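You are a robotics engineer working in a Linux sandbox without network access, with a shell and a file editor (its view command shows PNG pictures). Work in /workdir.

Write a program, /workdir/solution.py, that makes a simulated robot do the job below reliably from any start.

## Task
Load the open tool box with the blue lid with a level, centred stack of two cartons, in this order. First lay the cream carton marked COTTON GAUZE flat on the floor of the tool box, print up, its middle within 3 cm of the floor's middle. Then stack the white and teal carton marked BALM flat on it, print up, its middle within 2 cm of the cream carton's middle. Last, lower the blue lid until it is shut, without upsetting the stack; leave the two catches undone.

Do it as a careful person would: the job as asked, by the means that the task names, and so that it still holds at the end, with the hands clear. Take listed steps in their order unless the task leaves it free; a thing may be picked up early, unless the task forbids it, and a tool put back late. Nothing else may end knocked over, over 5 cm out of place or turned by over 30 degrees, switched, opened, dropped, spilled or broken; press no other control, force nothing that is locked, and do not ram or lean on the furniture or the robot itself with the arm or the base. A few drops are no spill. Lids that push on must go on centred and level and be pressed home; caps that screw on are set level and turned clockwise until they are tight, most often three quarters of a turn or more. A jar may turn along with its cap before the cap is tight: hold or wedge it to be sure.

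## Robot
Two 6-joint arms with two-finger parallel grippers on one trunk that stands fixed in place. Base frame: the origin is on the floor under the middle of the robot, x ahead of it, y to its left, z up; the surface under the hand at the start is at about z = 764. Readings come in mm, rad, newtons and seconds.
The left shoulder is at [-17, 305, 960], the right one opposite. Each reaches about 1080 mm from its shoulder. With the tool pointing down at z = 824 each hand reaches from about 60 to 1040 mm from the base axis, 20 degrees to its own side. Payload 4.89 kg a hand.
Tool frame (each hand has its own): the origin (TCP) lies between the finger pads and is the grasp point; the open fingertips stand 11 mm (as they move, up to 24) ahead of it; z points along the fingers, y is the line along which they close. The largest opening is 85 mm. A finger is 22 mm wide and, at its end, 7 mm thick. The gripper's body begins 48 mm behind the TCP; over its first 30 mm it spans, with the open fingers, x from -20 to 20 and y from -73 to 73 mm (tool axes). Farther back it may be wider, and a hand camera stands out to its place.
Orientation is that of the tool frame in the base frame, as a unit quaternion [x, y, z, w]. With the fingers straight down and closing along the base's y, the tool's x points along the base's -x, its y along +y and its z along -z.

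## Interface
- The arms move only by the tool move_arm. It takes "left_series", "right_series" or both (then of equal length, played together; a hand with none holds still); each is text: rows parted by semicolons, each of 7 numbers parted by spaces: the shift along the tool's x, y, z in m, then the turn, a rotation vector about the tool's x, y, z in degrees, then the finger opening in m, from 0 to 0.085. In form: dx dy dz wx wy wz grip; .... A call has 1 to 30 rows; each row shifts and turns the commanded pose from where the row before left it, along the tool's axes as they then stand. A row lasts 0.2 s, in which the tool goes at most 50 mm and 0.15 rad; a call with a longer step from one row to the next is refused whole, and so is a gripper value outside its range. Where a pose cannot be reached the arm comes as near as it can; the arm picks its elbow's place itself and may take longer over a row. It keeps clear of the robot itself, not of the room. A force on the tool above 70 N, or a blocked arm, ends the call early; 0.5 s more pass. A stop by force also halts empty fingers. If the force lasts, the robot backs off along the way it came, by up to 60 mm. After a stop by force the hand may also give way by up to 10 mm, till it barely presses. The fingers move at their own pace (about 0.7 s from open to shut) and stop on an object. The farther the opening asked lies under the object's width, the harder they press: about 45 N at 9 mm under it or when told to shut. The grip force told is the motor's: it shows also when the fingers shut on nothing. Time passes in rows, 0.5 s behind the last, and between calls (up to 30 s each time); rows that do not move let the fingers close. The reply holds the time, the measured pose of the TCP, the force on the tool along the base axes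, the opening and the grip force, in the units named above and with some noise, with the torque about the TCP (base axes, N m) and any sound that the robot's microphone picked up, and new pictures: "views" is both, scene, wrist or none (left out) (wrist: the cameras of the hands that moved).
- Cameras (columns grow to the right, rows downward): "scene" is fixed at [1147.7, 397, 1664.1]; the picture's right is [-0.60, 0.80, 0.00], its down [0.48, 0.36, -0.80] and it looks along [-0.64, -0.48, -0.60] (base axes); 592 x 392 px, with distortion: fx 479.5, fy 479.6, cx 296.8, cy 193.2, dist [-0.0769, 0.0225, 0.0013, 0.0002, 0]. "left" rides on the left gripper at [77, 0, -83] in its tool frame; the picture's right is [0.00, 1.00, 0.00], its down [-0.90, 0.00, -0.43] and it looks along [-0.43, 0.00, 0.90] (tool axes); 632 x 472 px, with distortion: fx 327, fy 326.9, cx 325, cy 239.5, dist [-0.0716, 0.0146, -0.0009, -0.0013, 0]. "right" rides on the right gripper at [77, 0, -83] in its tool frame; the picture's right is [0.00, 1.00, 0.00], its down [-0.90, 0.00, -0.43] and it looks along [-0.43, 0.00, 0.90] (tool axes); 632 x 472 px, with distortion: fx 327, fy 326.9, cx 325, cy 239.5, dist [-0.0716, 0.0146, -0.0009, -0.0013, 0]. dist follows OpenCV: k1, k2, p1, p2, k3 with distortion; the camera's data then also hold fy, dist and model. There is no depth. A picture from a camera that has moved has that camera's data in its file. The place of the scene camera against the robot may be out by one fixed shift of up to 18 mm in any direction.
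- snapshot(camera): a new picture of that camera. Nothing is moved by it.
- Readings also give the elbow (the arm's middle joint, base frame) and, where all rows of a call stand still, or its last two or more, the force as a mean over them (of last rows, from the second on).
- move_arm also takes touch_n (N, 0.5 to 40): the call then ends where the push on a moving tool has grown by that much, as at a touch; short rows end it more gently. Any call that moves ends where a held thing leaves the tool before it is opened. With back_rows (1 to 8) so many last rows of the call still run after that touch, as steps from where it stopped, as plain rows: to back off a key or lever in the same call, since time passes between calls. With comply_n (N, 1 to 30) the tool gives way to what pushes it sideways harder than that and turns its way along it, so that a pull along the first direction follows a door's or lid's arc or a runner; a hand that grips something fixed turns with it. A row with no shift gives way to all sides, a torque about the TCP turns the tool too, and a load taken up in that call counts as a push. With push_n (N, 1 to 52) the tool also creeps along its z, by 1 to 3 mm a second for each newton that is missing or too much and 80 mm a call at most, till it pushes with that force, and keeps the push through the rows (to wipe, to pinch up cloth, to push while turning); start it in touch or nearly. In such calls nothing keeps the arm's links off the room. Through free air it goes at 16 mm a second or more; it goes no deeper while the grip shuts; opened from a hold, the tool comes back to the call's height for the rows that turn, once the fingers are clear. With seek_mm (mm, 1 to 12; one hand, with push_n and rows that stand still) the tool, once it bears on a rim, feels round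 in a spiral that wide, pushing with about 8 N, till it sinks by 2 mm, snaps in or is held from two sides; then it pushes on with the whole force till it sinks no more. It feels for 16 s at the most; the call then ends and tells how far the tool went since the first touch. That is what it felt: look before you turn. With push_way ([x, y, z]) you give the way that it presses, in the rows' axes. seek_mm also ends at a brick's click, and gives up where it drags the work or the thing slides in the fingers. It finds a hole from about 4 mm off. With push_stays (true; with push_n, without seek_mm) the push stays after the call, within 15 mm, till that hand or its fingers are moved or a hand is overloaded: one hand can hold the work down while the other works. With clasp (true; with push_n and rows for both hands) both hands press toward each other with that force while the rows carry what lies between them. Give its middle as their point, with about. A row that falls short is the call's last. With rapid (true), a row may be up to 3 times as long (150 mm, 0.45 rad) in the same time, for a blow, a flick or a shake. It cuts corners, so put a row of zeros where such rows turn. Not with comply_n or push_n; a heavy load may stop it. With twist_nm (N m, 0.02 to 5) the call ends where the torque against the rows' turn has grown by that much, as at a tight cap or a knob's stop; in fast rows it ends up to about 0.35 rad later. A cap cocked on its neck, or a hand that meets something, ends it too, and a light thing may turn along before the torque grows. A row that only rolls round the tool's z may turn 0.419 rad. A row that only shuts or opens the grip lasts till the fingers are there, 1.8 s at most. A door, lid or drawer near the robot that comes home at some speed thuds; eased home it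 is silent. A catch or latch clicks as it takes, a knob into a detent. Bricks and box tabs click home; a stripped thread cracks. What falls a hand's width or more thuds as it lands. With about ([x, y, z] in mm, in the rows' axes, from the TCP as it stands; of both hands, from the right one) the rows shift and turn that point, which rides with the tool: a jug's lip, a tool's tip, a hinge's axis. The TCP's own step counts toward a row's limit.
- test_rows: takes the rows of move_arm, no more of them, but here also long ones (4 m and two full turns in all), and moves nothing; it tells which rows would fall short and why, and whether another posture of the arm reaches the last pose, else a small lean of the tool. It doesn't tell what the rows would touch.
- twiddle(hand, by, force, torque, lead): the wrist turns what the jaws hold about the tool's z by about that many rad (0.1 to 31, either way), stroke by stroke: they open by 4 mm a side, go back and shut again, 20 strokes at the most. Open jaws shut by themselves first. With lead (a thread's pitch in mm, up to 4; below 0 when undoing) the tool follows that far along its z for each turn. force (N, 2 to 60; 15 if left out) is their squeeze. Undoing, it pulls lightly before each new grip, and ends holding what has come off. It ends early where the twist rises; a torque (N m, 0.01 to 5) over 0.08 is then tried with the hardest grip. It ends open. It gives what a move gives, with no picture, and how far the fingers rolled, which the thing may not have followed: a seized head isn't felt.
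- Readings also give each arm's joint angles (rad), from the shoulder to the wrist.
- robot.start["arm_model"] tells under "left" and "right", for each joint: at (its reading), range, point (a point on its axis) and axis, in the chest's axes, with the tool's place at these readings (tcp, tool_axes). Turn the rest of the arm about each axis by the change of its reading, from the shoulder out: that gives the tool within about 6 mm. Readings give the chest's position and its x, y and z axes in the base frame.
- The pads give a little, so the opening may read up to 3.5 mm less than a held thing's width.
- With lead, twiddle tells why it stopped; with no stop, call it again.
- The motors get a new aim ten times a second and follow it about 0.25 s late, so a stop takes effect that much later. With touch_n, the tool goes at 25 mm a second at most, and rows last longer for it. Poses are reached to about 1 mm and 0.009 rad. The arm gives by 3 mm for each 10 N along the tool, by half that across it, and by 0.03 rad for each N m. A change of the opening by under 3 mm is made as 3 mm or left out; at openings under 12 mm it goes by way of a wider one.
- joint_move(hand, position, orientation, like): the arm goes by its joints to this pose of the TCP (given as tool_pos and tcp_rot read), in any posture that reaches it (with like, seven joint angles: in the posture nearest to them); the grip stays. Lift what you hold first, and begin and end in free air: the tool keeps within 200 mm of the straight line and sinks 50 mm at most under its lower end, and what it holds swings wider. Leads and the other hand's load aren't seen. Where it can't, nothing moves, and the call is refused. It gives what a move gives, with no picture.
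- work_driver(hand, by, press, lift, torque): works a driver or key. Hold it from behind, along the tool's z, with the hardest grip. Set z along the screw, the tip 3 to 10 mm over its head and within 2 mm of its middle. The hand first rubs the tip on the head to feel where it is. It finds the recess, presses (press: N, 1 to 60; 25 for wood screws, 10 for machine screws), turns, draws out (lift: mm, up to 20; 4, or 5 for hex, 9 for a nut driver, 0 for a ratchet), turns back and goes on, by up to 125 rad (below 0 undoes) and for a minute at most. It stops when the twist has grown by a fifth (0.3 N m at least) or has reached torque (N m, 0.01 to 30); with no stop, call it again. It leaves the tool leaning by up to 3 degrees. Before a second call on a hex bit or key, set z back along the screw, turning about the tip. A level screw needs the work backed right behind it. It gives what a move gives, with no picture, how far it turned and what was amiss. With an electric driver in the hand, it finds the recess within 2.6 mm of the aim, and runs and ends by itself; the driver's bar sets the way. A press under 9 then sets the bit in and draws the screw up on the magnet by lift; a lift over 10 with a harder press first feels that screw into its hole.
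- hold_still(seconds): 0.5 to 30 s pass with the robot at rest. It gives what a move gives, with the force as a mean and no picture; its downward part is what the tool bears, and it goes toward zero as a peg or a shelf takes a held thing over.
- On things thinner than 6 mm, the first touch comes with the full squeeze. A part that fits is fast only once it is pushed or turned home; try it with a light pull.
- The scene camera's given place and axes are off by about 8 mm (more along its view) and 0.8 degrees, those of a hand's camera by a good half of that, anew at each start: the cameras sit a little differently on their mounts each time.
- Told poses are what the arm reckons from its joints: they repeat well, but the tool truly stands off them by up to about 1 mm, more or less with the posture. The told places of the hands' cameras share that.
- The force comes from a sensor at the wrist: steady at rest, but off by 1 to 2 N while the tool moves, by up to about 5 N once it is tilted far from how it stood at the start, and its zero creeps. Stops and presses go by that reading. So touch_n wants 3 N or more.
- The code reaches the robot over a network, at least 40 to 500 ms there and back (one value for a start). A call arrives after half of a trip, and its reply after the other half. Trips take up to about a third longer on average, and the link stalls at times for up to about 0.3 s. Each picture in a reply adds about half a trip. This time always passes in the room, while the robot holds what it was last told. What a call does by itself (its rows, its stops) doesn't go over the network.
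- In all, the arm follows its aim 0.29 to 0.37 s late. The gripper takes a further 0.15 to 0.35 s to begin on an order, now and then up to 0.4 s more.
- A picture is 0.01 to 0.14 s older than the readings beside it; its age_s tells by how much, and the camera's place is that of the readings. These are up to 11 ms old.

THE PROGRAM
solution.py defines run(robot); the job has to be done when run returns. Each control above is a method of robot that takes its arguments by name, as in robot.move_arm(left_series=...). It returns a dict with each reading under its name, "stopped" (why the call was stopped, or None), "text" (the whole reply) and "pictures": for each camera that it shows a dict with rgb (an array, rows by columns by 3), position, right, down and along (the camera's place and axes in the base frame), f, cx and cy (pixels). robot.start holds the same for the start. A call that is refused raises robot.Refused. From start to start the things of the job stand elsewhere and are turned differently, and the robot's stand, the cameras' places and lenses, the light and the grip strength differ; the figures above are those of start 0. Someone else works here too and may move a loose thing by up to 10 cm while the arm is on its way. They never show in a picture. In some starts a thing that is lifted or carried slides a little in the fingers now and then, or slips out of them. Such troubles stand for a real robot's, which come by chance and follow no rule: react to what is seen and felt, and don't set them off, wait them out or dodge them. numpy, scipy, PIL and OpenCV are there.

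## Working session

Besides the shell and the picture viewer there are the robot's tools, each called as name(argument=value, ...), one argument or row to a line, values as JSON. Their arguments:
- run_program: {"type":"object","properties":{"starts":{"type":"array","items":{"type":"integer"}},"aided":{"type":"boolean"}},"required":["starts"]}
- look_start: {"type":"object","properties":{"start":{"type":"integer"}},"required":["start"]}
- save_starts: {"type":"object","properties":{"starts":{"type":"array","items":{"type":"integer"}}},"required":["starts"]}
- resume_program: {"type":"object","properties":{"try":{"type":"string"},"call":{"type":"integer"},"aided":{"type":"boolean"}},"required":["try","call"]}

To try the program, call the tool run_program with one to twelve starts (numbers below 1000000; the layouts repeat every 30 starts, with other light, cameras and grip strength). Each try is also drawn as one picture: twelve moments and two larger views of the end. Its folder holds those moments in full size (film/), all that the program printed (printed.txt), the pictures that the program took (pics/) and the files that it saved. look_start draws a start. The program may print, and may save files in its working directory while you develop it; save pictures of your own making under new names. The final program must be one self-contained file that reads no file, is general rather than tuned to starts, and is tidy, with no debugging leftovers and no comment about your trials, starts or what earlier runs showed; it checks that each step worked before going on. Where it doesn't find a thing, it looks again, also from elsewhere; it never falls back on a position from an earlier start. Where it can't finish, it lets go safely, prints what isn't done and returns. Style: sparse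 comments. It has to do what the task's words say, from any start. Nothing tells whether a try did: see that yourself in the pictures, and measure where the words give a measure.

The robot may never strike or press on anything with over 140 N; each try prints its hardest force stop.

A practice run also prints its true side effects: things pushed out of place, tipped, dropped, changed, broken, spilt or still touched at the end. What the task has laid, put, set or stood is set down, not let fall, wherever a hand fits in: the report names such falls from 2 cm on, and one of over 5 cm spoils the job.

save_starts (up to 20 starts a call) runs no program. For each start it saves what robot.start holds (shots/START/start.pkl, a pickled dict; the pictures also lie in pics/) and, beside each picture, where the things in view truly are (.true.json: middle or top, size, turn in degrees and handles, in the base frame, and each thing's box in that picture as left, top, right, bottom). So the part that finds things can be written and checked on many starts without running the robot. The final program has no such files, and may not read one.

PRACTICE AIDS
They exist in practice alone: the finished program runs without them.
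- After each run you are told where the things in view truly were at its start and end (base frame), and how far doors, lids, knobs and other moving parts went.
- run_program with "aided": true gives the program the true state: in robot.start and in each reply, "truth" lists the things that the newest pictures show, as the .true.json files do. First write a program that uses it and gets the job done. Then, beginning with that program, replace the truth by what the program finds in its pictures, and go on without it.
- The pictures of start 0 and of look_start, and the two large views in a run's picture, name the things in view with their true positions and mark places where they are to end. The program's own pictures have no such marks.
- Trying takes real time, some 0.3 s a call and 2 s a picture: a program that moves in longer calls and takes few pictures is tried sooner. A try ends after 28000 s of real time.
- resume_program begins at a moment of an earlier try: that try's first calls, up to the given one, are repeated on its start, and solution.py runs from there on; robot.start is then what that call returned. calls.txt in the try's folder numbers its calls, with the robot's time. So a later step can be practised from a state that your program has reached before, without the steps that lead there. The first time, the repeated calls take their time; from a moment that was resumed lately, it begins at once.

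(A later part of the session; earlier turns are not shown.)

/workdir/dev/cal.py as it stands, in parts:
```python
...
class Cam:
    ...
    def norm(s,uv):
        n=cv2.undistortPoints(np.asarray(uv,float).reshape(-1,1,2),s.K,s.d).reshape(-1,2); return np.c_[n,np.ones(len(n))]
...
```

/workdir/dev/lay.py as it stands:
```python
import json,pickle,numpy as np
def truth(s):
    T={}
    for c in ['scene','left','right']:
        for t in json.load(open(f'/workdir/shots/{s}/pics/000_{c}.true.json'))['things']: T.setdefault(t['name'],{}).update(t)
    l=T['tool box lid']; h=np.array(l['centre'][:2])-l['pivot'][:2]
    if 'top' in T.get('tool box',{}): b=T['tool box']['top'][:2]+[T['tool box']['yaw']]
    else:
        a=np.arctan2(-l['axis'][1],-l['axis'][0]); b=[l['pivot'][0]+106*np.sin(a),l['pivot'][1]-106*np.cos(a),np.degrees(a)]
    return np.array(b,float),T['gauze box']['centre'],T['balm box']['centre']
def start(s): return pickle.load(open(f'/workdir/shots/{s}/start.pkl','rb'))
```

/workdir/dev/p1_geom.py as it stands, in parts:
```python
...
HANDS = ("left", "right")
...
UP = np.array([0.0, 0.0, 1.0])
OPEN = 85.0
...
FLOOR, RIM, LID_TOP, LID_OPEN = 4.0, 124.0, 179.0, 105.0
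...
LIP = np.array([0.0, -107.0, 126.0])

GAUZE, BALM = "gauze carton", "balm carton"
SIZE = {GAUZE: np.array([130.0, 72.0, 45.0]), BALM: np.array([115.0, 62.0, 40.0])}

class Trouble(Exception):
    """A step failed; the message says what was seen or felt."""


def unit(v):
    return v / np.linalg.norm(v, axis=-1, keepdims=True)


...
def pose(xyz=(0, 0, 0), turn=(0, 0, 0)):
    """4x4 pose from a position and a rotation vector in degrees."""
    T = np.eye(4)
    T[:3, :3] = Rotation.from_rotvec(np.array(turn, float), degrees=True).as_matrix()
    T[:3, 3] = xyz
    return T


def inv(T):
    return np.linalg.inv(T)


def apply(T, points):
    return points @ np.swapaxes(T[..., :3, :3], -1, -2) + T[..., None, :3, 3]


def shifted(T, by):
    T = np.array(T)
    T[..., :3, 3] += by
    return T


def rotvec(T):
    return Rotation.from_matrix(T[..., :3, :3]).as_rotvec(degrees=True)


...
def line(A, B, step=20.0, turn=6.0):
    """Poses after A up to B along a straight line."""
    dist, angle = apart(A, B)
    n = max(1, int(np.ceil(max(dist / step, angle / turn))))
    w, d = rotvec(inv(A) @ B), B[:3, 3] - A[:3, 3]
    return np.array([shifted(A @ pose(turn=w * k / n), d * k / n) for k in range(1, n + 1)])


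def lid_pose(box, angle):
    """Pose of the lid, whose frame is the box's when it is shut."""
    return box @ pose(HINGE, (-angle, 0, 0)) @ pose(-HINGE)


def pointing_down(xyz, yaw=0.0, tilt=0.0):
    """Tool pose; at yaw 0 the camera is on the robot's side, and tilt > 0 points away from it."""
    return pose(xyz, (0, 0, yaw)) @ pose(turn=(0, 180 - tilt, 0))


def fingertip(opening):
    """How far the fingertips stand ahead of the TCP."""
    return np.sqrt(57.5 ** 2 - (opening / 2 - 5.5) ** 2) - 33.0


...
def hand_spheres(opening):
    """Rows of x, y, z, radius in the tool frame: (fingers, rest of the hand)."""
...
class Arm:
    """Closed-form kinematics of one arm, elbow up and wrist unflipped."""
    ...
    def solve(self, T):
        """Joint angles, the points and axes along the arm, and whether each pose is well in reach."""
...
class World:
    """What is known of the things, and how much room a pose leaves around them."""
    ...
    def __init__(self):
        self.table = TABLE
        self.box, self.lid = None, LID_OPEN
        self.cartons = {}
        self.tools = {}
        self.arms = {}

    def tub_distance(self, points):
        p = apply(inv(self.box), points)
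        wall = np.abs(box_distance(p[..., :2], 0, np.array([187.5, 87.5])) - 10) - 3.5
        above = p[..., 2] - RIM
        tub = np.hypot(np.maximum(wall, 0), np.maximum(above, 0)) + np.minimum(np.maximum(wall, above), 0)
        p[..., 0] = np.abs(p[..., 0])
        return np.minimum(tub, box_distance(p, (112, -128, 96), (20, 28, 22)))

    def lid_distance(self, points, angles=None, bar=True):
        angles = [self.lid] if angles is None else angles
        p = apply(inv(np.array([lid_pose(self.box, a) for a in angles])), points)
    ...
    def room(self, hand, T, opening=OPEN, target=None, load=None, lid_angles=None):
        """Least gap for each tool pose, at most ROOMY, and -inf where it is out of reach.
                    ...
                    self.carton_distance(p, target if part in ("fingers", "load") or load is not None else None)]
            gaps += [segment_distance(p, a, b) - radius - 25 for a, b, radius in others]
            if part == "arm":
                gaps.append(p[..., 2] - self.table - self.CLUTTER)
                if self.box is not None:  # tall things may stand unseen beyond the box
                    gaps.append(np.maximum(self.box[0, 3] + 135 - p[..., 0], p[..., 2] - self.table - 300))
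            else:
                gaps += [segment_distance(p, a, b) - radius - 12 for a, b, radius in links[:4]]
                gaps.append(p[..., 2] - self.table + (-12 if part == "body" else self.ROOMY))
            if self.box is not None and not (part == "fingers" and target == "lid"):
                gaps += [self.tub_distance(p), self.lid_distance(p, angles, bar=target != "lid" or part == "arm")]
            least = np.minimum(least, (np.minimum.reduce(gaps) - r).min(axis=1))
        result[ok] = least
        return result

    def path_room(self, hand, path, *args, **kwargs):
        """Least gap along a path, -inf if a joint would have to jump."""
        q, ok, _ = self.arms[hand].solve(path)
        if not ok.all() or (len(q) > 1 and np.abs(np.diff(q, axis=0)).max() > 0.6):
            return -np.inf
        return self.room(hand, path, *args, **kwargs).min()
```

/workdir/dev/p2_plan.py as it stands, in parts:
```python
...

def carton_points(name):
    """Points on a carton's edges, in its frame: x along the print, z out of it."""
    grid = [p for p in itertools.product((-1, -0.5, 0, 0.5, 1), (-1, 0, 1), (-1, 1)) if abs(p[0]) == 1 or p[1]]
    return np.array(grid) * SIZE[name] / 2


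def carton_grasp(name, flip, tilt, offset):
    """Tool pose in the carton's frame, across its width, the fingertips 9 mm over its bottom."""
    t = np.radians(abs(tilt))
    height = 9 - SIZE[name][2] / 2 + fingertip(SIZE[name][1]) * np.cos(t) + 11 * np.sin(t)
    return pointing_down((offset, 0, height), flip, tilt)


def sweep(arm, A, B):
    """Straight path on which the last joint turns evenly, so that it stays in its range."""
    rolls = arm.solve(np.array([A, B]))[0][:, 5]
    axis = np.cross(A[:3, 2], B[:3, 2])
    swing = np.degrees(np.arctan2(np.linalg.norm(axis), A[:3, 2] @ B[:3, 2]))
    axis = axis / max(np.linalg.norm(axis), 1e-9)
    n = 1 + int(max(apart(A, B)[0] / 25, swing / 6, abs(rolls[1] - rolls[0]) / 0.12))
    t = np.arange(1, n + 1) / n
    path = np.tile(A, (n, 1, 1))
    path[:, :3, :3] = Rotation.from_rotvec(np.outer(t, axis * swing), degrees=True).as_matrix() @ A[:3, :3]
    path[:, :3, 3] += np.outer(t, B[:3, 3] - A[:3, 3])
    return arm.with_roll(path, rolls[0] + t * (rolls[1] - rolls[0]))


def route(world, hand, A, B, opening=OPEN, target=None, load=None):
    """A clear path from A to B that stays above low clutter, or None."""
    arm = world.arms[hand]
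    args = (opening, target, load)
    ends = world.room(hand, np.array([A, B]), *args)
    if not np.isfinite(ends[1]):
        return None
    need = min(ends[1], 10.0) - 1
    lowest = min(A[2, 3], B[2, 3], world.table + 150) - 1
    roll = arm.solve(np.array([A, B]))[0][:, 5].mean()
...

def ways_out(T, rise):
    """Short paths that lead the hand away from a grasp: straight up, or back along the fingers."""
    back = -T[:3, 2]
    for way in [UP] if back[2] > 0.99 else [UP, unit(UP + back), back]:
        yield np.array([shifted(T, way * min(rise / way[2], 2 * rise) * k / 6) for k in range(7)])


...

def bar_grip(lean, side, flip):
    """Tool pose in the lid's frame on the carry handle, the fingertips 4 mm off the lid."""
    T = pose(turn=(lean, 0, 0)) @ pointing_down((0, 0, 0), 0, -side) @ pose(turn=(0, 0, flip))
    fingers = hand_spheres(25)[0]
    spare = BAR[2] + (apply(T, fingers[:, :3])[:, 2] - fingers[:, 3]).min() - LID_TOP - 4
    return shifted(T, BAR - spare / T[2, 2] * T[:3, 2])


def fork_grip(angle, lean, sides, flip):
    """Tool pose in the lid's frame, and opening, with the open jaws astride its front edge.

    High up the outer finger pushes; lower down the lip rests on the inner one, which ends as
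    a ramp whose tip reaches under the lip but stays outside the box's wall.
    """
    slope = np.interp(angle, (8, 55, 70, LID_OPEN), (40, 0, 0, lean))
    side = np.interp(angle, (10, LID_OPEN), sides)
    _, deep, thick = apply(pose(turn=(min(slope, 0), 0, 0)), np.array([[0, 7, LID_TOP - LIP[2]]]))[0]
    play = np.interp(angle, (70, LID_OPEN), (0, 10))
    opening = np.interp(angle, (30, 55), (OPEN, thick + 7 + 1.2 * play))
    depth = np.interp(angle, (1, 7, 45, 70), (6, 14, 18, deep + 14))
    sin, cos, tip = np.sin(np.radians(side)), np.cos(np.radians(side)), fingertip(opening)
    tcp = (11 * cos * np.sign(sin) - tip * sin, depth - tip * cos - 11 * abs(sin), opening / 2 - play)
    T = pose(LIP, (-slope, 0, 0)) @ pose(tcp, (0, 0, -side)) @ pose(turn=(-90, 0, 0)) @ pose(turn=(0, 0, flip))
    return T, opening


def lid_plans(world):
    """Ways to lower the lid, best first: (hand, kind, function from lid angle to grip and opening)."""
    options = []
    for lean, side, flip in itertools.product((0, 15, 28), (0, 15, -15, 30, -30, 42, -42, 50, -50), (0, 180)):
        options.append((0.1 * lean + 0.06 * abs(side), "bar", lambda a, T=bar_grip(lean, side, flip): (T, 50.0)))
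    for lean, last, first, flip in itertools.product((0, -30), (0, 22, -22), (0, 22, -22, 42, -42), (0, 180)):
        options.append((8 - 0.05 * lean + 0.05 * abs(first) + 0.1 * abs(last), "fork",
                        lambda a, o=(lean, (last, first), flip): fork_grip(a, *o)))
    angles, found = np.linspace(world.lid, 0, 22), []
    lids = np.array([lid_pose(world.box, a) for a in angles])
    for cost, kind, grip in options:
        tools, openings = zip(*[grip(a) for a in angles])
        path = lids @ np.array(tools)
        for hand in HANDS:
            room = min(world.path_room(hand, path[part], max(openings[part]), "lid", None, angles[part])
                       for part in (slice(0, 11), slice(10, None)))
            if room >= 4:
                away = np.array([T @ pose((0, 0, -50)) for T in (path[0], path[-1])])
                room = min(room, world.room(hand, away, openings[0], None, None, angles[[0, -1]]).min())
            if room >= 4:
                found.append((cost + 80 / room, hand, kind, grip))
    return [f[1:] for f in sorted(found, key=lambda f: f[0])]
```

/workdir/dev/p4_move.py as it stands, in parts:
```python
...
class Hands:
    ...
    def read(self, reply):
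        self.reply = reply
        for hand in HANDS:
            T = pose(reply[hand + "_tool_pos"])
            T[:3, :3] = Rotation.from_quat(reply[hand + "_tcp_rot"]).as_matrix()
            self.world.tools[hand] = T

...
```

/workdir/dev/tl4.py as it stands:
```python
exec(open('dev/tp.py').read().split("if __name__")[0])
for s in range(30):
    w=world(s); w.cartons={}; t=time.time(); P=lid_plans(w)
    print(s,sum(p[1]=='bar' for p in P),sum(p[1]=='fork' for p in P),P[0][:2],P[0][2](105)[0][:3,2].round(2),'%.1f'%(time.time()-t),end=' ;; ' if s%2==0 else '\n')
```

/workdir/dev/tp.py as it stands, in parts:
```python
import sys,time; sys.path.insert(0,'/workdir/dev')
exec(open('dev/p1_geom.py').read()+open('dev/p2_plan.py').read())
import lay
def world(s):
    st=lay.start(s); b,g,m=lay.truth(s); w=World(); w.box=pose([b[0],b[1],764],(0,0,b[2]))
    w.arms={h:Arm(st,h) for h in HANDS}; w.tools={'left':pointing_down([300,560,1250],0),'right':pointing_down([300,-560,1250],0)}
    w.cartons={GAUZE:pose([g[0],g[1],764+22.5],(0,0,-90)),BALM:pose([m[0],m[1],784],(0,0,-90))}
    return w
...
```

```bash
cd /workdir; cat > dev/tl5.py <<'E'
exec(open('dev/tp.py').read().split("if __name__")[0])
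for s in map(int,sys.argv[1:]):
    w=world(s); w.cartons={}; print(s,lay.truth(s)[0])
    angles=np.linspace(105,0,22); lids=np.array([lid_pose(w.box,a) for a in angles]); R=[]
    opts=[(('bar',l,sd,f),lambda a,T=bar_grip(l,sd,f):(T,50.)) for l,sd,f in itertools.product((0,15,28),(0,15,-15,30,-30,42,-42,50,-50),(0,180))]
    opts+=[(('fork',l,a,b,f),lambda x,o=(l,(a,b),f):fork_grip(x,*o)) for l,a,b,f in itertools.product((0,-30),(0,22,-22),(0,22,-22,42,-42),(0,180))]
    for k,g in opts:
        tools,op=zip(*[g(a) for a in angles]); path=lids@np.array(tools)
        for h in HANDS:
            r=np.concatenate([w.room(h,path[:11],max(op[:11]),'lid',None,angles[:11]),w.room(h,path[11:],max(op[11:]),'lid',None,angles[11:])])
            R.append(((r<4).sum(),h,k,' '.join('x' if x<-1e3 else '%d'%x for x in r)))
    for r in sorted(R,key=lambda r:r[0])[:9]: print(r)
E
python3 dev/tl5.py 16 1 10
```

```text
16 [ 750. -140.  180.]
(np.int64(0), 'right', ('bar', 15, 0, 180), '4 15 15 15 15 15 15 15 15 15 15 15 15 15 15 15 15 15 15 15 15 15')
(np.int64(0), 'right', ('bar', 15, -15, 180), '8 9 9 9 9 9 15 15 15 15 15 15 15 15 15 15 15 15 15 15 15 15')
(np.int64(0), 'right', ('bar', 15, 50, 180), '4 4 4 4 4 4 4 4 4 4 4 4 4 4 4 4 4 4 4 4 4 4')
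(np.int64(0), 'right', ('bar', 28, 0, 180), '15 15 15 15 15 15 15 15 15 15 15 15 15 15 15 15 15 15 15 15 15 15')
(np.int64(0), 'right', ('bar', 28, -15, 180), '8 8 8 8 15 15 15 15 15 15 15 15 15 15 15 15 15 15 15 15 15 15')
(np.int64(0), 'right', ('bar', 28, 50, 180), '5 5 5 5 5 5 5 5 5 5 5 5 5 5 5 5 5 5 5 5 5 5')
(np.int64(0), 'right', ('fork', 0, 0, 0, 0), '15 15 15 15 15 15 15 15 15 15 15 15 15 15 15 15 15 15 15 12 13 15')
(np.int64(0), 'right', ('fork', 0, 0, -22, 0), '15 15 15 15 15 15 15 15 15 15 15 15 15 15 15 15 15 15 15 12 13 15')
(np.int64(0), 'right', ('fork', -30, 0, 0, 0), '7 8 8 9 10 13 15 15 15 15 15 15 15 15 15 15 15 15 15 12 13 15')
1 [757. -94. 178.]
(np.int64(0), 'right', ('bar', 15, -15, 180), '15 15 15 15 15 15 15 15 15 15 15 15 15 15 15 15 15 15 15 15 15 15')
(np.int64(0), 'right', ('bar', 15, 42, 0), '11 15 15 15 15 15 15 15 15 15 15 15 15 15 15 15 15 15 15 15 15 15')
(np.int64(0), 'right', ('bar', 15, 42, 180), '11 15 15 15 15 15 15 15 15 15 15 15 15 15 15 15 15 15 15 15 15 15')
(np.int64(0), 'right', ('bar', 15, 50, 180), '4 4 4 4 4 4 4 4 4 4 4 4 4 4 4 4 4 4 4 4 4 4')
(np.int64(0), 'right', ('bar', 28, 0, 180), '15 15 15 15 15 15 15 15 15 15 15 15 15 15 15 15 15 15 15 15 15 15')
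(np.int64(0), 'right', ('bar', 28, 42, 180), '15 15 15 15 15 15 15 15 15 15 15 15 15 15 15 15 15 15 15 15 15 15')
(np.int64(0), 'right', ('bar', 28, 50, 180), '5 5 5 5 5 5 5 5 5 5 5 5 5 5 5 5 5 5 5 5 5 5')
(np.int64(1), 'right', ('fork', 0, -22, 0, 0), '15 15 15 15 15 15 15 15 15 15 15 15 15 15 15 15 15 12 7 2 4 9')
(np.int64(1), 'right', ('fork', 0, -22, -22, 0), '15 15 15 15 15 15 15 15 15 15 15 15 15 15 15 15 11 8 5 2 4 9')
10 [696. -51. -23.]
(np.int64(0), 'left', ('bar', 28, -50, 0), '5 5 5 5 5 5 5 5 5 5 5 5 5 5 5 5 5 5 5 5 5 5')
(np.int64(0), 'right', ('fork', -30, 0, 0, 0), '7 8 8 9 10 13 15 15 15 15 15 15 15 15 15 15 15 15 15 12 13 15')
(np.int64(0), 'right', ('fork', -30, 0, 0, 180), '7 8 8 9 10 13 15 15 15 15 15 15 15 15 15 15 15 15 15 12 13 15')
(np.int64(0), 'right', ('fork', -30, 0, 22, 0), '6 7 8 8 10 12 15 15 15 15 15 15 15 15 15 15 15 15 15 12 13 15')
(np.int64(0), 'right', ('fork', -30, 0, 22, 180), '6 7 8 8 10 12 15 15 15 15 15 15 15 15 15 15 15 15 15 12 13 15')
(np.int64(0), 'right', ('fork', -30, 22, 0, 0), '7 8 8 9 10 13 15 15 15 15 15 15 15 15 15 15 15 15 13 10 12 15')
(np.int64(0), 'right', ('fork', -30, 22, 22, 0), '6 7 8 8 9 11 14 15 15 15 15 15 15 15 15 15 15 15 13 10 12 15')
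(np.int64(0), 'right', ('fork', -30, -22, 0, 180), '7 8 8 9 10 13 15 15 15 15 15 15 15 15 15 15 15 15 13 10 12 15')
(np.int64(0), 'right', ('fork', -30, -22, 22, 180), '6 7 8 9 10 13 15 15 15 15 15 15 15 15 15 15 15 15 14 10 12 15')
```

```bash
cd /workdir; cat > /tmp/t.py <<'E'
exec(open('dev/tp.py').read().split("if __name__")[0])
w=world(16); w.cartons={}
for g in(lambda a:(bar_grip(28,0,180),50),lambda a:fork_grip(a,0,(0,0),0)):
  for a in(105,0):
    T,op=g(a); T=lid_pose(w.box,a)@T
    A=np.array([T@pose((0,0,-d)) for d in(20,30,36,50)])
    print(a,w.room('right',A,op,None,None,[a]*4), w.arms['right'].solve(A)[0][-1].round(2))
E
python3 /tmp/t.py
```

```text
105 [ 10.22208655   1.40123015  -3.88946257 -16.22943705] [-0.5   0.78  1.12  0.78  0.55 -1.18]
0 [15. 15. 15. 15.] [0.39 0.82 0.74 1.36 2.02 0.43]
105 [ 9.22826361 15.         15.         15.        ] [-0.17  0.45  1.05  1.46  1.31 -0.18]
0 [-inf -inf -inf -inf] [0.56 1.32 0.   0.76 2.28 0.77]
```

```bash
cd /workdir; python3 - <<'E'
s=open('dev/p2_plan.py').read()
a=s.index('def lid_plans')
s=s[:a]+'''def stand_off(world, hand, T, opening, angle):
    """How far the hand can back away from the lid along its fingers, and the room there."""
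    lengths = (50, 35, 20, 10)
    room = world.room(hand, np.array([T @ pose((0, 0, -d)) for d in lengths]), opening, "lid", None, [angle] * 4)
    return next(((d, r) for d, r in zip(lengths, room) if r >= 4), (0, 0))


def lid_plans(world):
    """Ways to lower the lid, best first: (hand, kind, function from lid angle to grip and opening)."""
    options = []
    for lean, side, flip in itertools.product((0, 15, 28), (0, 15, -15, 30, -30, 42, -42, 50, -50), (0, 180)):
        options.append((0.1 * lean + 0.06 * abs(side), "bar", lambda a, T=bar_grip(lean, side, flip): (T, 50.0)))
    for lean, last, first, flip in itertools.product((0, -30), (0, 22, -22), (0, 22, -22, 42, -42), (0, 180)):
        options.append((8 - 0.05 * lean + 0.05 * abs(first) + 0.1 * abs(last), "fork",
                        lambda a, o=(lean, (last, first), flip): fork_grip(a, *o)))
    angles, found = np.linspace(world.lid, 0, 22), []
    lids = np.array([lid_pose(world.box, a) for a in angles])
    for cost, kind, grip in options:
        tools, openings = zip(*[grip(a) for a in angles])
        path = lids @ np.array(tools)
        for hand in HANDS:
            room = min(world.path_room(hand, path[part], max(openings[part]), "lid", None, angles[part])
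                       for part in (slice(0, 11), slice(10, None)))
            if room >= 4:
                (before, first), (after, last) = (stand_off(world, hand, path[k], openings[k], angles[k]) for k in (0, -1))
                if before >= 20 and after:
                    found.append((cost + 80 / min(room, first, last) + 200 / before + 40 / after, hand, kind, grip))
    return [f[1:] for f in sorted(found, key=lambda f: f[0])]
'''
open('dev/p2_plan.py','w').write(s)
E
python3 dev/tl4.py
```

```text
0 4 7 ('right', 'bar') [ 0.    0.47 -0.88] 0.6 ;; 1 4 0 ('right', 'bar') [ 0.    0.47 -0.88] 0.5
2 5 0 ('right', 'bar') [ 0.    0.47 -0.88] 0.5 ;; 3 9 7 ('right', 'bar') [ 0.26  0.25 -0.93] 0.7
4 4 22 ('right', 'bar') [ 0.    0.47 -0.88] 0.8 ;; 5 14 0 ('left', 'bar') [-0.26  0.25 -0.93] 0.5
6 12 7 ('right', 'bar') [-0.67  0.35 -0.66] 0.6 ;; 7 9 2 ('right', 'bar') [ 0.    0.47 -0.88] 0.5
8 6 2 ('right', 'bar') [ 0.    0.47 -0.88] 0.5 ;; 9 5 9 ('right', 'bar') [ 0.    0.47 -0.88] 0.5
10 0 8 ('right', 'fork') [0.37 0.8  0.46] 0.5 ;; 11 6 2 ('right', 'bar') [ 0.    0.47 -0.88] 0.5
12 0 16 ('right', 'fork') [0. 1. 0.] 0.7 ;; 13 4 0 ('right', 'bar') [ 0.    0.47 -0.88] 0.4
14 0 10 ('right', 'fork') [0. 1. 0.] 0.7 ;; 15 2 10 ('left', 'fork') [-0.67  0.74  0.  ] 0.7
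16 3 0 ('right', 'bar') [ 0.    0.47 -0.88] 0.5 ;; 17 10 7 ('right', 'bar') [ 0.    0.47 -0.88] 0.7
18 6 0 ('right', 'bar') [-0.67  0.35 -0.66] 0.3 ;; 19 7 0 ('right', 'bar') [-0.5   0.41 -0.76] 0.6
20 2 13 ('right', 'bar') [ 0.    0.47 -0.88] 0.8 ;; 21 1 14 ('right', 'fork') [0.67 0.74 0.  ] 0.6
22 2 6 ('right', 'bar') [ 0.    0.47 -0.88] 0.6 ;; 23 9 9 ('right', 'bar') [ 0.26  0.25 -0.93] 0.6
24 5 0 ('right', 'bar') [ 0.    0.47 -0.88] 0.5 ;; 25 6 2 ('right', 'bar') [ 0.    0.47 -0.88] 0.5
26 0 3 ('right', 'fork') [-0.37  0.8   0.46] 0.5 ;; 27 5 0 ('right', 'bar') [-0.67  0.35 -0.66] 0.3
28 2 7 ('right', 'bar') [-0.26  0.45 -0.85] 0.6 ;; 29 9 9 ('right', 'bar') [-0.67  0.35 -0.66] 0.7
```

```bash
cd /workdir; python3 - <<'E'
s=open('dev/p1_geom.py').read()
s=s.replace('''class Trouble(Exception):
    """A step failed; the message says what was seen or felt."""
''','''class Trouble(Exception):
    """The job can't be finished; the message says what was seen or felt."""


class Upset(Trouble):
    """A step failed, but may work after a fresh look."""
''')
s=s.replace('''def lid_pose(box''','''def tilt_of(T):
    """Angle between a pose's z and the vertical."""
    return np.degrees(np.arccos(np.clip(T[..., 2, 2], -1, 1)))


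def yaw_of(T):
    return np.degrees(np.arctan2(T[1, 0], T[0, 0]))


def lid_pose(box''')
s=s.replace('''        self.arms = {}

''','''        self.arms = {}
        self.bare = np.zeros(MAP_CELLS, bool)

    def bare_share(self, points):
        """Share of the points (along the last but one axis) that lie over table seen to be bare."""
        cells = np.clip(((points[..., :2] - MAP_CORNER) / MAP_STEP).round().astype(int), 0, np.subtract(MAP_CELLS, 1))
        return self.bare[cells[..., 0], cells[..., 1]].mean(axis=-1)

    def in_box(self, T):
        return bool(np.all(np.abs((inv(self.box) @ T)[:3, 3]) < (195, 95, RIM)))

''')
s=s.replace('''GAUZE, BALM = ''','''# Grid on which the table is mapped.
MAP_CORNER, MAP_STEP, MAP_CELLS = np.array([150.0, -550.0]), 2.0, (450, 600)

GAUZE, BALM = ''',1)
s=s.replace('''                gaps.append(p[..., 2] - self.table + (-12 if part == "body" else self.ROOMY))
''','''                height = p[..., 2] - self.table
                gaps.append({"body": height - 12, "fingers": 3 * height - 2 * r, "load": height + self.ROOMY}[part])
''')
open('dev/p1_geom.py','w').write(s)

s=open('dev/p2_plan.py').read()
a=s.index('def carton_points'); b=s.index('def sweep')
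s=s[:a]+'''def carton_points(name):
    """Points on a carton's edges, in its frame: x along the print, z out of it."""
    grid = [p for p in itertools.product((-1, -0.5, 0, 0.5, 1), (-1, 0, 1), (-1, 1)) if abs(p[0]) == 1 or p[1]]
    return np.array(grid) * SIZE[name] / 2


def carton_grasps(name, across):
    """Tool poses in the carton's frame that close along one of its axes, the pads well on its faces."""
    size, axes, grasps = SIZE[name], np.eye(3), []
    other = 3 - across
    reach, half = size[0] / 2 - 26, size[other] / 2
    for angle, offset, flip in itertools.product(np.radians(range(0, 360, 15)), np.linspace(-reach, reach, 7), (1, -1)):
        sin, cos = np.sin(angle), np.cos(angle).round(6)
        level = max(9 - half + fingertip(size[across]) * abs(cos) + 11 * abs(sin), half - 30)
        T = pose(offset * axes[0] + np.sign(cos) * level * axes[other])
        y, z = flip * axes[across], -sin * axes[0] - cos * axes[other]
        T[:3, :3] = np.column_stack([np.cross(y, z), y, z])
        grasps.append(T)
    return np.array(grasps)


def grasp_width(name, grasp):
    return SIZE[name][np.argmax(np.abs(grasp[:3, 1]))]


def release_opening(width):
    return min(OPEN, width + 16)


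def swollen(name, grasp):
    """Points round a held carton in the tool frame, with room for it to slide down or sag."""
    points = apply(inv(grasp), carton_points(name) * (1 + 24 / SIZE[name]))
    return np.concatenate([points, points + (0, 0, 15)])


'''+s[b:]
a=s.index('def ways_out'); b=s.index('def bar_grip')
s=s[:a]+'''def way_out(world, hand, T, name, opening, load=None):
    """The roomiest short path away from a carton, straight up or back along the fingers: (room, path)."""
    back, best = -T[:3, 2], (-np.inf, None)
    rise = max(85, world.table + RIM + 80 - T[2, 3]) if world.in_box(T) else 85
    for way in [UP] if back[2] > 0.99 else [UP, unit(UP + back), back]:
        path = np.array([shifted(T, way * rise / way[2] * k / 6) for k in range(7)])
        room = world.path_room(hand, path, opening, name)
        if load is not None and room > best[0] + 1:
            room = min(room, world.room(hand, path[1:], opening, name, load).min())
        if room > best[0] + 1:
            best = (room, path)
    return best


def carry_route(world, hand, A, B, name, grasp):
    """Path for a held carton, rising clear of everything first where there is room for that."""
    args = (grasp_width(name, grasp), name, swollen(name, grasp))
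    climb = line(A, shifted(A, UP * max(B[2, 3] - A[2, 3], 0)))
    if world.path_room(hand, climb, *args) >= 4:
        rest = route(world, hand, climb[-1], B, *args)
        if rest is not None:
            return np.concatenate([climb, rest])
    return route(world, hand, A, B, *args)


def transfers(world, name, goals, blocked=(), least=4.0):
    """Ways to take a carton to one of the goals (pose, cost), best first: (hand, grasp, goal).

    Grasps near the tool poses in blocked are left out.
    """
    carton, found = world.cartons[name], []
    for across, hand in itertools.product((1, 2), HANDS):
        if abs(carton[2, across]) > 0.65:
            continue
        grasps = carton_grasps(name, across)
        grasps = grasps[tilt_of(carton @ grasps) > 118]
        tools, opening = carton @ grasps, release_opening(SIZE[name][across])
        pick = world.room(hand, tools, opening, name)
        for T in blocked:
            pick[(np.linalg.norm(tools[:, :3, 3] - T[:3, 3], axis=1) < 20) & (tools[:, :3, 2] @ T[:3, 2] > 0.93)] = 0
        grasps, tools, pick = grasps[pick >= least], tools[pick >= least], pick[pick >= least]
        effort = 0.2 * np.abs(grasps[:, 0, 3])
        if not world.in_box(carton):
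            effort += 8 * (1 - world.bare_share(apply(tools, hand_spheres(opening + 8)[0][:, :3])))
        for goal, cost in goals:
            upright = np.flatnonzero(tilt_of(goal @ grasps) > 118)
            if len(upright):
                room = np.minimum(pick[upright], world.room(hand, goal @ grasps[upright], opening, name))
                tilt = 180 - np.minimum(tilt_of(tools[upright]), tilt_of(goal @ grasps[upright]))
                total = effort[upright] + cost + 0.1 * tilt + 0.002 * tilt ** 2 + 60 / np.maximum(room, 1)
                found += [(t, hand, grasps[k], goal) for t, k, r in zip(total, upright, room) if r >= least]
    for _, hand, grasp, goal in sorted(found, key=lambda f: f[0])[:150]:
        args = (name, release_opening(grasp_width(name, grasp)), apply(inv(grasp), carton_points(name)))
        room, lift = way_out(world, hand, carton @ grasp, *args)
        if room < least:
            continue
        room, leave = way_out(world, hand, goal @ grasp, *args)
        if room >= least and carry_route(world, hand, lift[-1], leave[-1], name, grasp) is not None:
            yield hand, grasp, goal


def final_goals(world, name):
    if name == BALM:
        under = world.cartons[GAUZE]
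        xyz = (*under[:2, 3], world.table + FLOOR + SIZE[GAUZE][2] + SIZE[BALM][2] / 2)
        return [(pose(xyz, (0, 0, yaw_of(under) + turn)), 0) for turn in (0, 180)]
    return [(world.box @ pose((0, -aside, FLOOR + SIZE[GAUZE][2] / 2), (0, 0, turn)), aside / 2 + turn % 180 / 30)
            for turn in (0, 90, 180, 270) for aside in (0, 8)]


'''+s[b:]
a=s.index('def fork_grip'); b=s.index('def stand_off')
s=s[:a]+'''def fork_grip(angle, first, lean, sides, flip):
    """Tool pose in the lid's frame, and opening, with the open jaws astride its front edge.

    High up the outer finger pushes; lower down the lip rests on the inner one, which ends as
    a ramp whose tip reaches under the lip but stays outside the box's wall.
    """
    first = max(first, 71)
    slope = np.interp(angle, (8, 55, 70, first), (40, 0, 0, lean))
    side = np.interp(angle, (10, first), sides)
    _, deep, thick = apply(pose(turn=(min(slope, 0), 0, 0)), np.array([[0, 7, LID_TOP - LIP[2]]]))[0]
    play = np.interp(angle, (min(70, first - 10), first), (0, 10))
    opening = np.interp(angle, (30, 55), (OPEN, thick + 7 + 1.2 * play))
    depth = np.interp(angle, (1, 7, 45, 70), (6, 14, 18, deep + 14))
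    sin, cos, tip = np.sin(np.radians(side)), np.cos(np.radians(side)), fingertip(opening)
    tcp = (11 * cos * np.sign(sin) - tip * sin, depth - tip * cos - 11 * abs(sin), opening / 2 - play)
    T = pose(LIP, (-slope, 0, 0)) @ pose(tcp, (0, 0, -side)) @ pose(turn=(-90, 0, 0)) @ pose(turn=(0, 0, flip))
    return T, opening


'''+s[b:]
s=s.replace("lambda a, o=(lean, (last, first), flip)","lambda a, o=(world.lid, lean, (last, first), flip)")
open('dev/p2_plan.py','w').write(s)
E
cat > dev/tp.py <<'E'
import sys,time; sys.path.insert(0,'/workdir/dev')
exec(open('dev/p1_geom.py').read()+open('dev/p2_plan.py').read())
import lay
def world(s):
    st=lay.start(s); b,g,m=lay.truth(s); w=World(); w.box=pose([b[0],b[1],764],(0,0,b[2]))
    w.arms={h:Arm(st,h) for h in HANDS}; w.tools={'left':pointing_down([300,560,1250],0),'right':pointing_down([300,-560,1250],0)}
    w.cartons={GAUZE:pose([g[0],g[1],764+22.5],(0,0,-90)),BALM:pose([m[0],m[1],784],(0,0,-90))}
    return w
def show(w,n,r):
    if r is None: return 'NONE'
    h,G,goal=r; o=release_opening(grasp_width(n,G))
    return '%s tilt %3.0f off %3.0f yaw %4.0f room %2.0f/%2.0f'%(h[0],np.degrees(np.arcsin(-G[2,0])),G[0,3],rotvec(inv(w.box)@goal)[2],w.room(h,(w.cartons[n]@G)[None],o,n)[0],w.room(h,(goal@G)[None],o,n)[0])
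if __name__=='__main__':
  for s in range(30):
    w=world(s); t=time.time()
    goals=final_goals(w,GAUZE)
    r=next(transfers(w,GAUZE,goals),None); o=show(w,GAUZE,r)
    w.cartons[GAUZE]=r[2] if r else goals[0][0]
    r=next(transfers(w,BALM,final_goals(w,BALM)),None)
    print(s,o,'|',show(w,BALM,r),'%.1f'%(time.time()-t))
E
python3 dev/tp.py; nproc
```

```text
0 l tilt -15 off   0 yaw   -0 room 13/15 | l tilt -15 off   0 yaw   -0 room 15/15 0.3
1 l tilt  -0 off   0 yaw   -0 room 14/15 | l tilt  -0 off   0 yaw -180 room 15/15 0.3
2 l tilt  -0 off  39 yaw    0 room 14/15 | l tilt  -0 off   0 yaw    0 room 15/15 0.2
3 l tilt  15 off   0 yaw    0 room  5/15 | l tilt  -0 off   0 yaw  180 room 15/15 1.1
4 l tilt  -0 off   0 yaw    0 room 14/15 | l tilt  -0 off   0 yaw    0 room 15/15 0.3
5 NONE | l tilt -15 off   0 yaw    0 room 15/ 6 2.9
6 l tilt  -0 off   0 yaw   -0 room 14/15 | l tilt  -0 off   0 yaw   -0 room 15/15 0.7
7 l tilt  -0 off   0 yaw    0 room 12/15 | l tilt  -0 off   0 yaw    0 room 15/15 0.2
8 l tilt  -0 off   0 yaw    0 room 10/15 | l tilt  -0 off   0 yaw    0 room 15/15 0.7
9 l tilt  15 off   0 yaw  180 room 13/15 | l tilt  15 off   0 yaw  180 room 15/15 0.3
10 r tilt  -0 off   0 yaw   -0 room 14/15 | r tilt  -0 off   0 yaw   -0 room 15/15 0.7
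11 l tilt  -0 off   0 yaw    0 room 14/15 | l tilt  -0 off   0 yaw    0 room 15/15 0.3
12 l tilt  -0 off   0 yaw    0 room 14/15 | l tilt  -0 off   0 yaw    0 room 15/15 0.3
13 l tilt  -0 off   0 yaw    0 room 14/15 | l tilt  -0 off   0 yaw    0 room 15/15 0.3
14 l tilt  -0 off   0 yaw    0 room 14/15 | l tilt  -0 off   0 yaw    0 room 15/15 0.3
15 l tilt  -0 off   0 yaw    0 room 14/15 | l tilt  -0 off   0 yaw    0 room 15/15 0.3
16 l tilt -15 off   0 yaw    0 room 13/15 | l tilt -15 off   0 yaw    0 room 15/15 0.3
17 l tilt  -0 off   0 yaw   -0 room 14/15 | l tilt -15 off  10 yaw   -0 room 15/15 0.3
18 l tilt -15 off   0 yaw    0 room 13/15 | l tilt  15 off   0 yaw  180 room 15/15 0.3
19 l tilt  -0 off   0 yaw    0 room 14/15 | l tilt  -0 off   0 yaw    0 room 15/15 0.7
20 l tilt -15 off  39 yaw   -0 room 13/15 | l tilt  -0 off   0 yaw   -0 room 15/15 0.6
21 r tilt  -0 off   0 yaw   -0 room 14/15 | r tilt  -0 off   0 yaw   -0 room 15/15 0.7
22 l tilt -15 off   0 yaw    0 room 13/15 | l tilt -15 off   0 yaw    0 room 15/15 0.7
23 l tilt  -0 off   0 yaw   -0 room 14/15 | l tilt  -0 off   0 yaw   -0 room 15/15 0.7
24 l tilt  -0 off   0 yaw    0 room 14/15 | l tilt  -0 off   0 yaw    0 room 15/15 0.7
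25 l tilt  -0 off   0 yaw    0 room 14/15 | l tilt  -0 off   0 yaw    0 room 15/15 0.3
26 l tilt  -0 off  39 yaw    0 room 10/15 | l tilt -15 off   0 yaw    0 room 15/15 0.2
27 l tilt -30 off  13 yaw   -0 room 12/15 | l tilt -30 off  10 yaw   -0 room 15/15 0.2
28 l tilt  -0 off   0 yaw    0 room 14/15 | l tilt  -0 off   0 yaw    0 room 15/15 0.3
29 l tilt  15 off -26 yaw  180 room 10/15 | l tilt  -0 off   0 yaw    0 room 15/15 0.7
2
```

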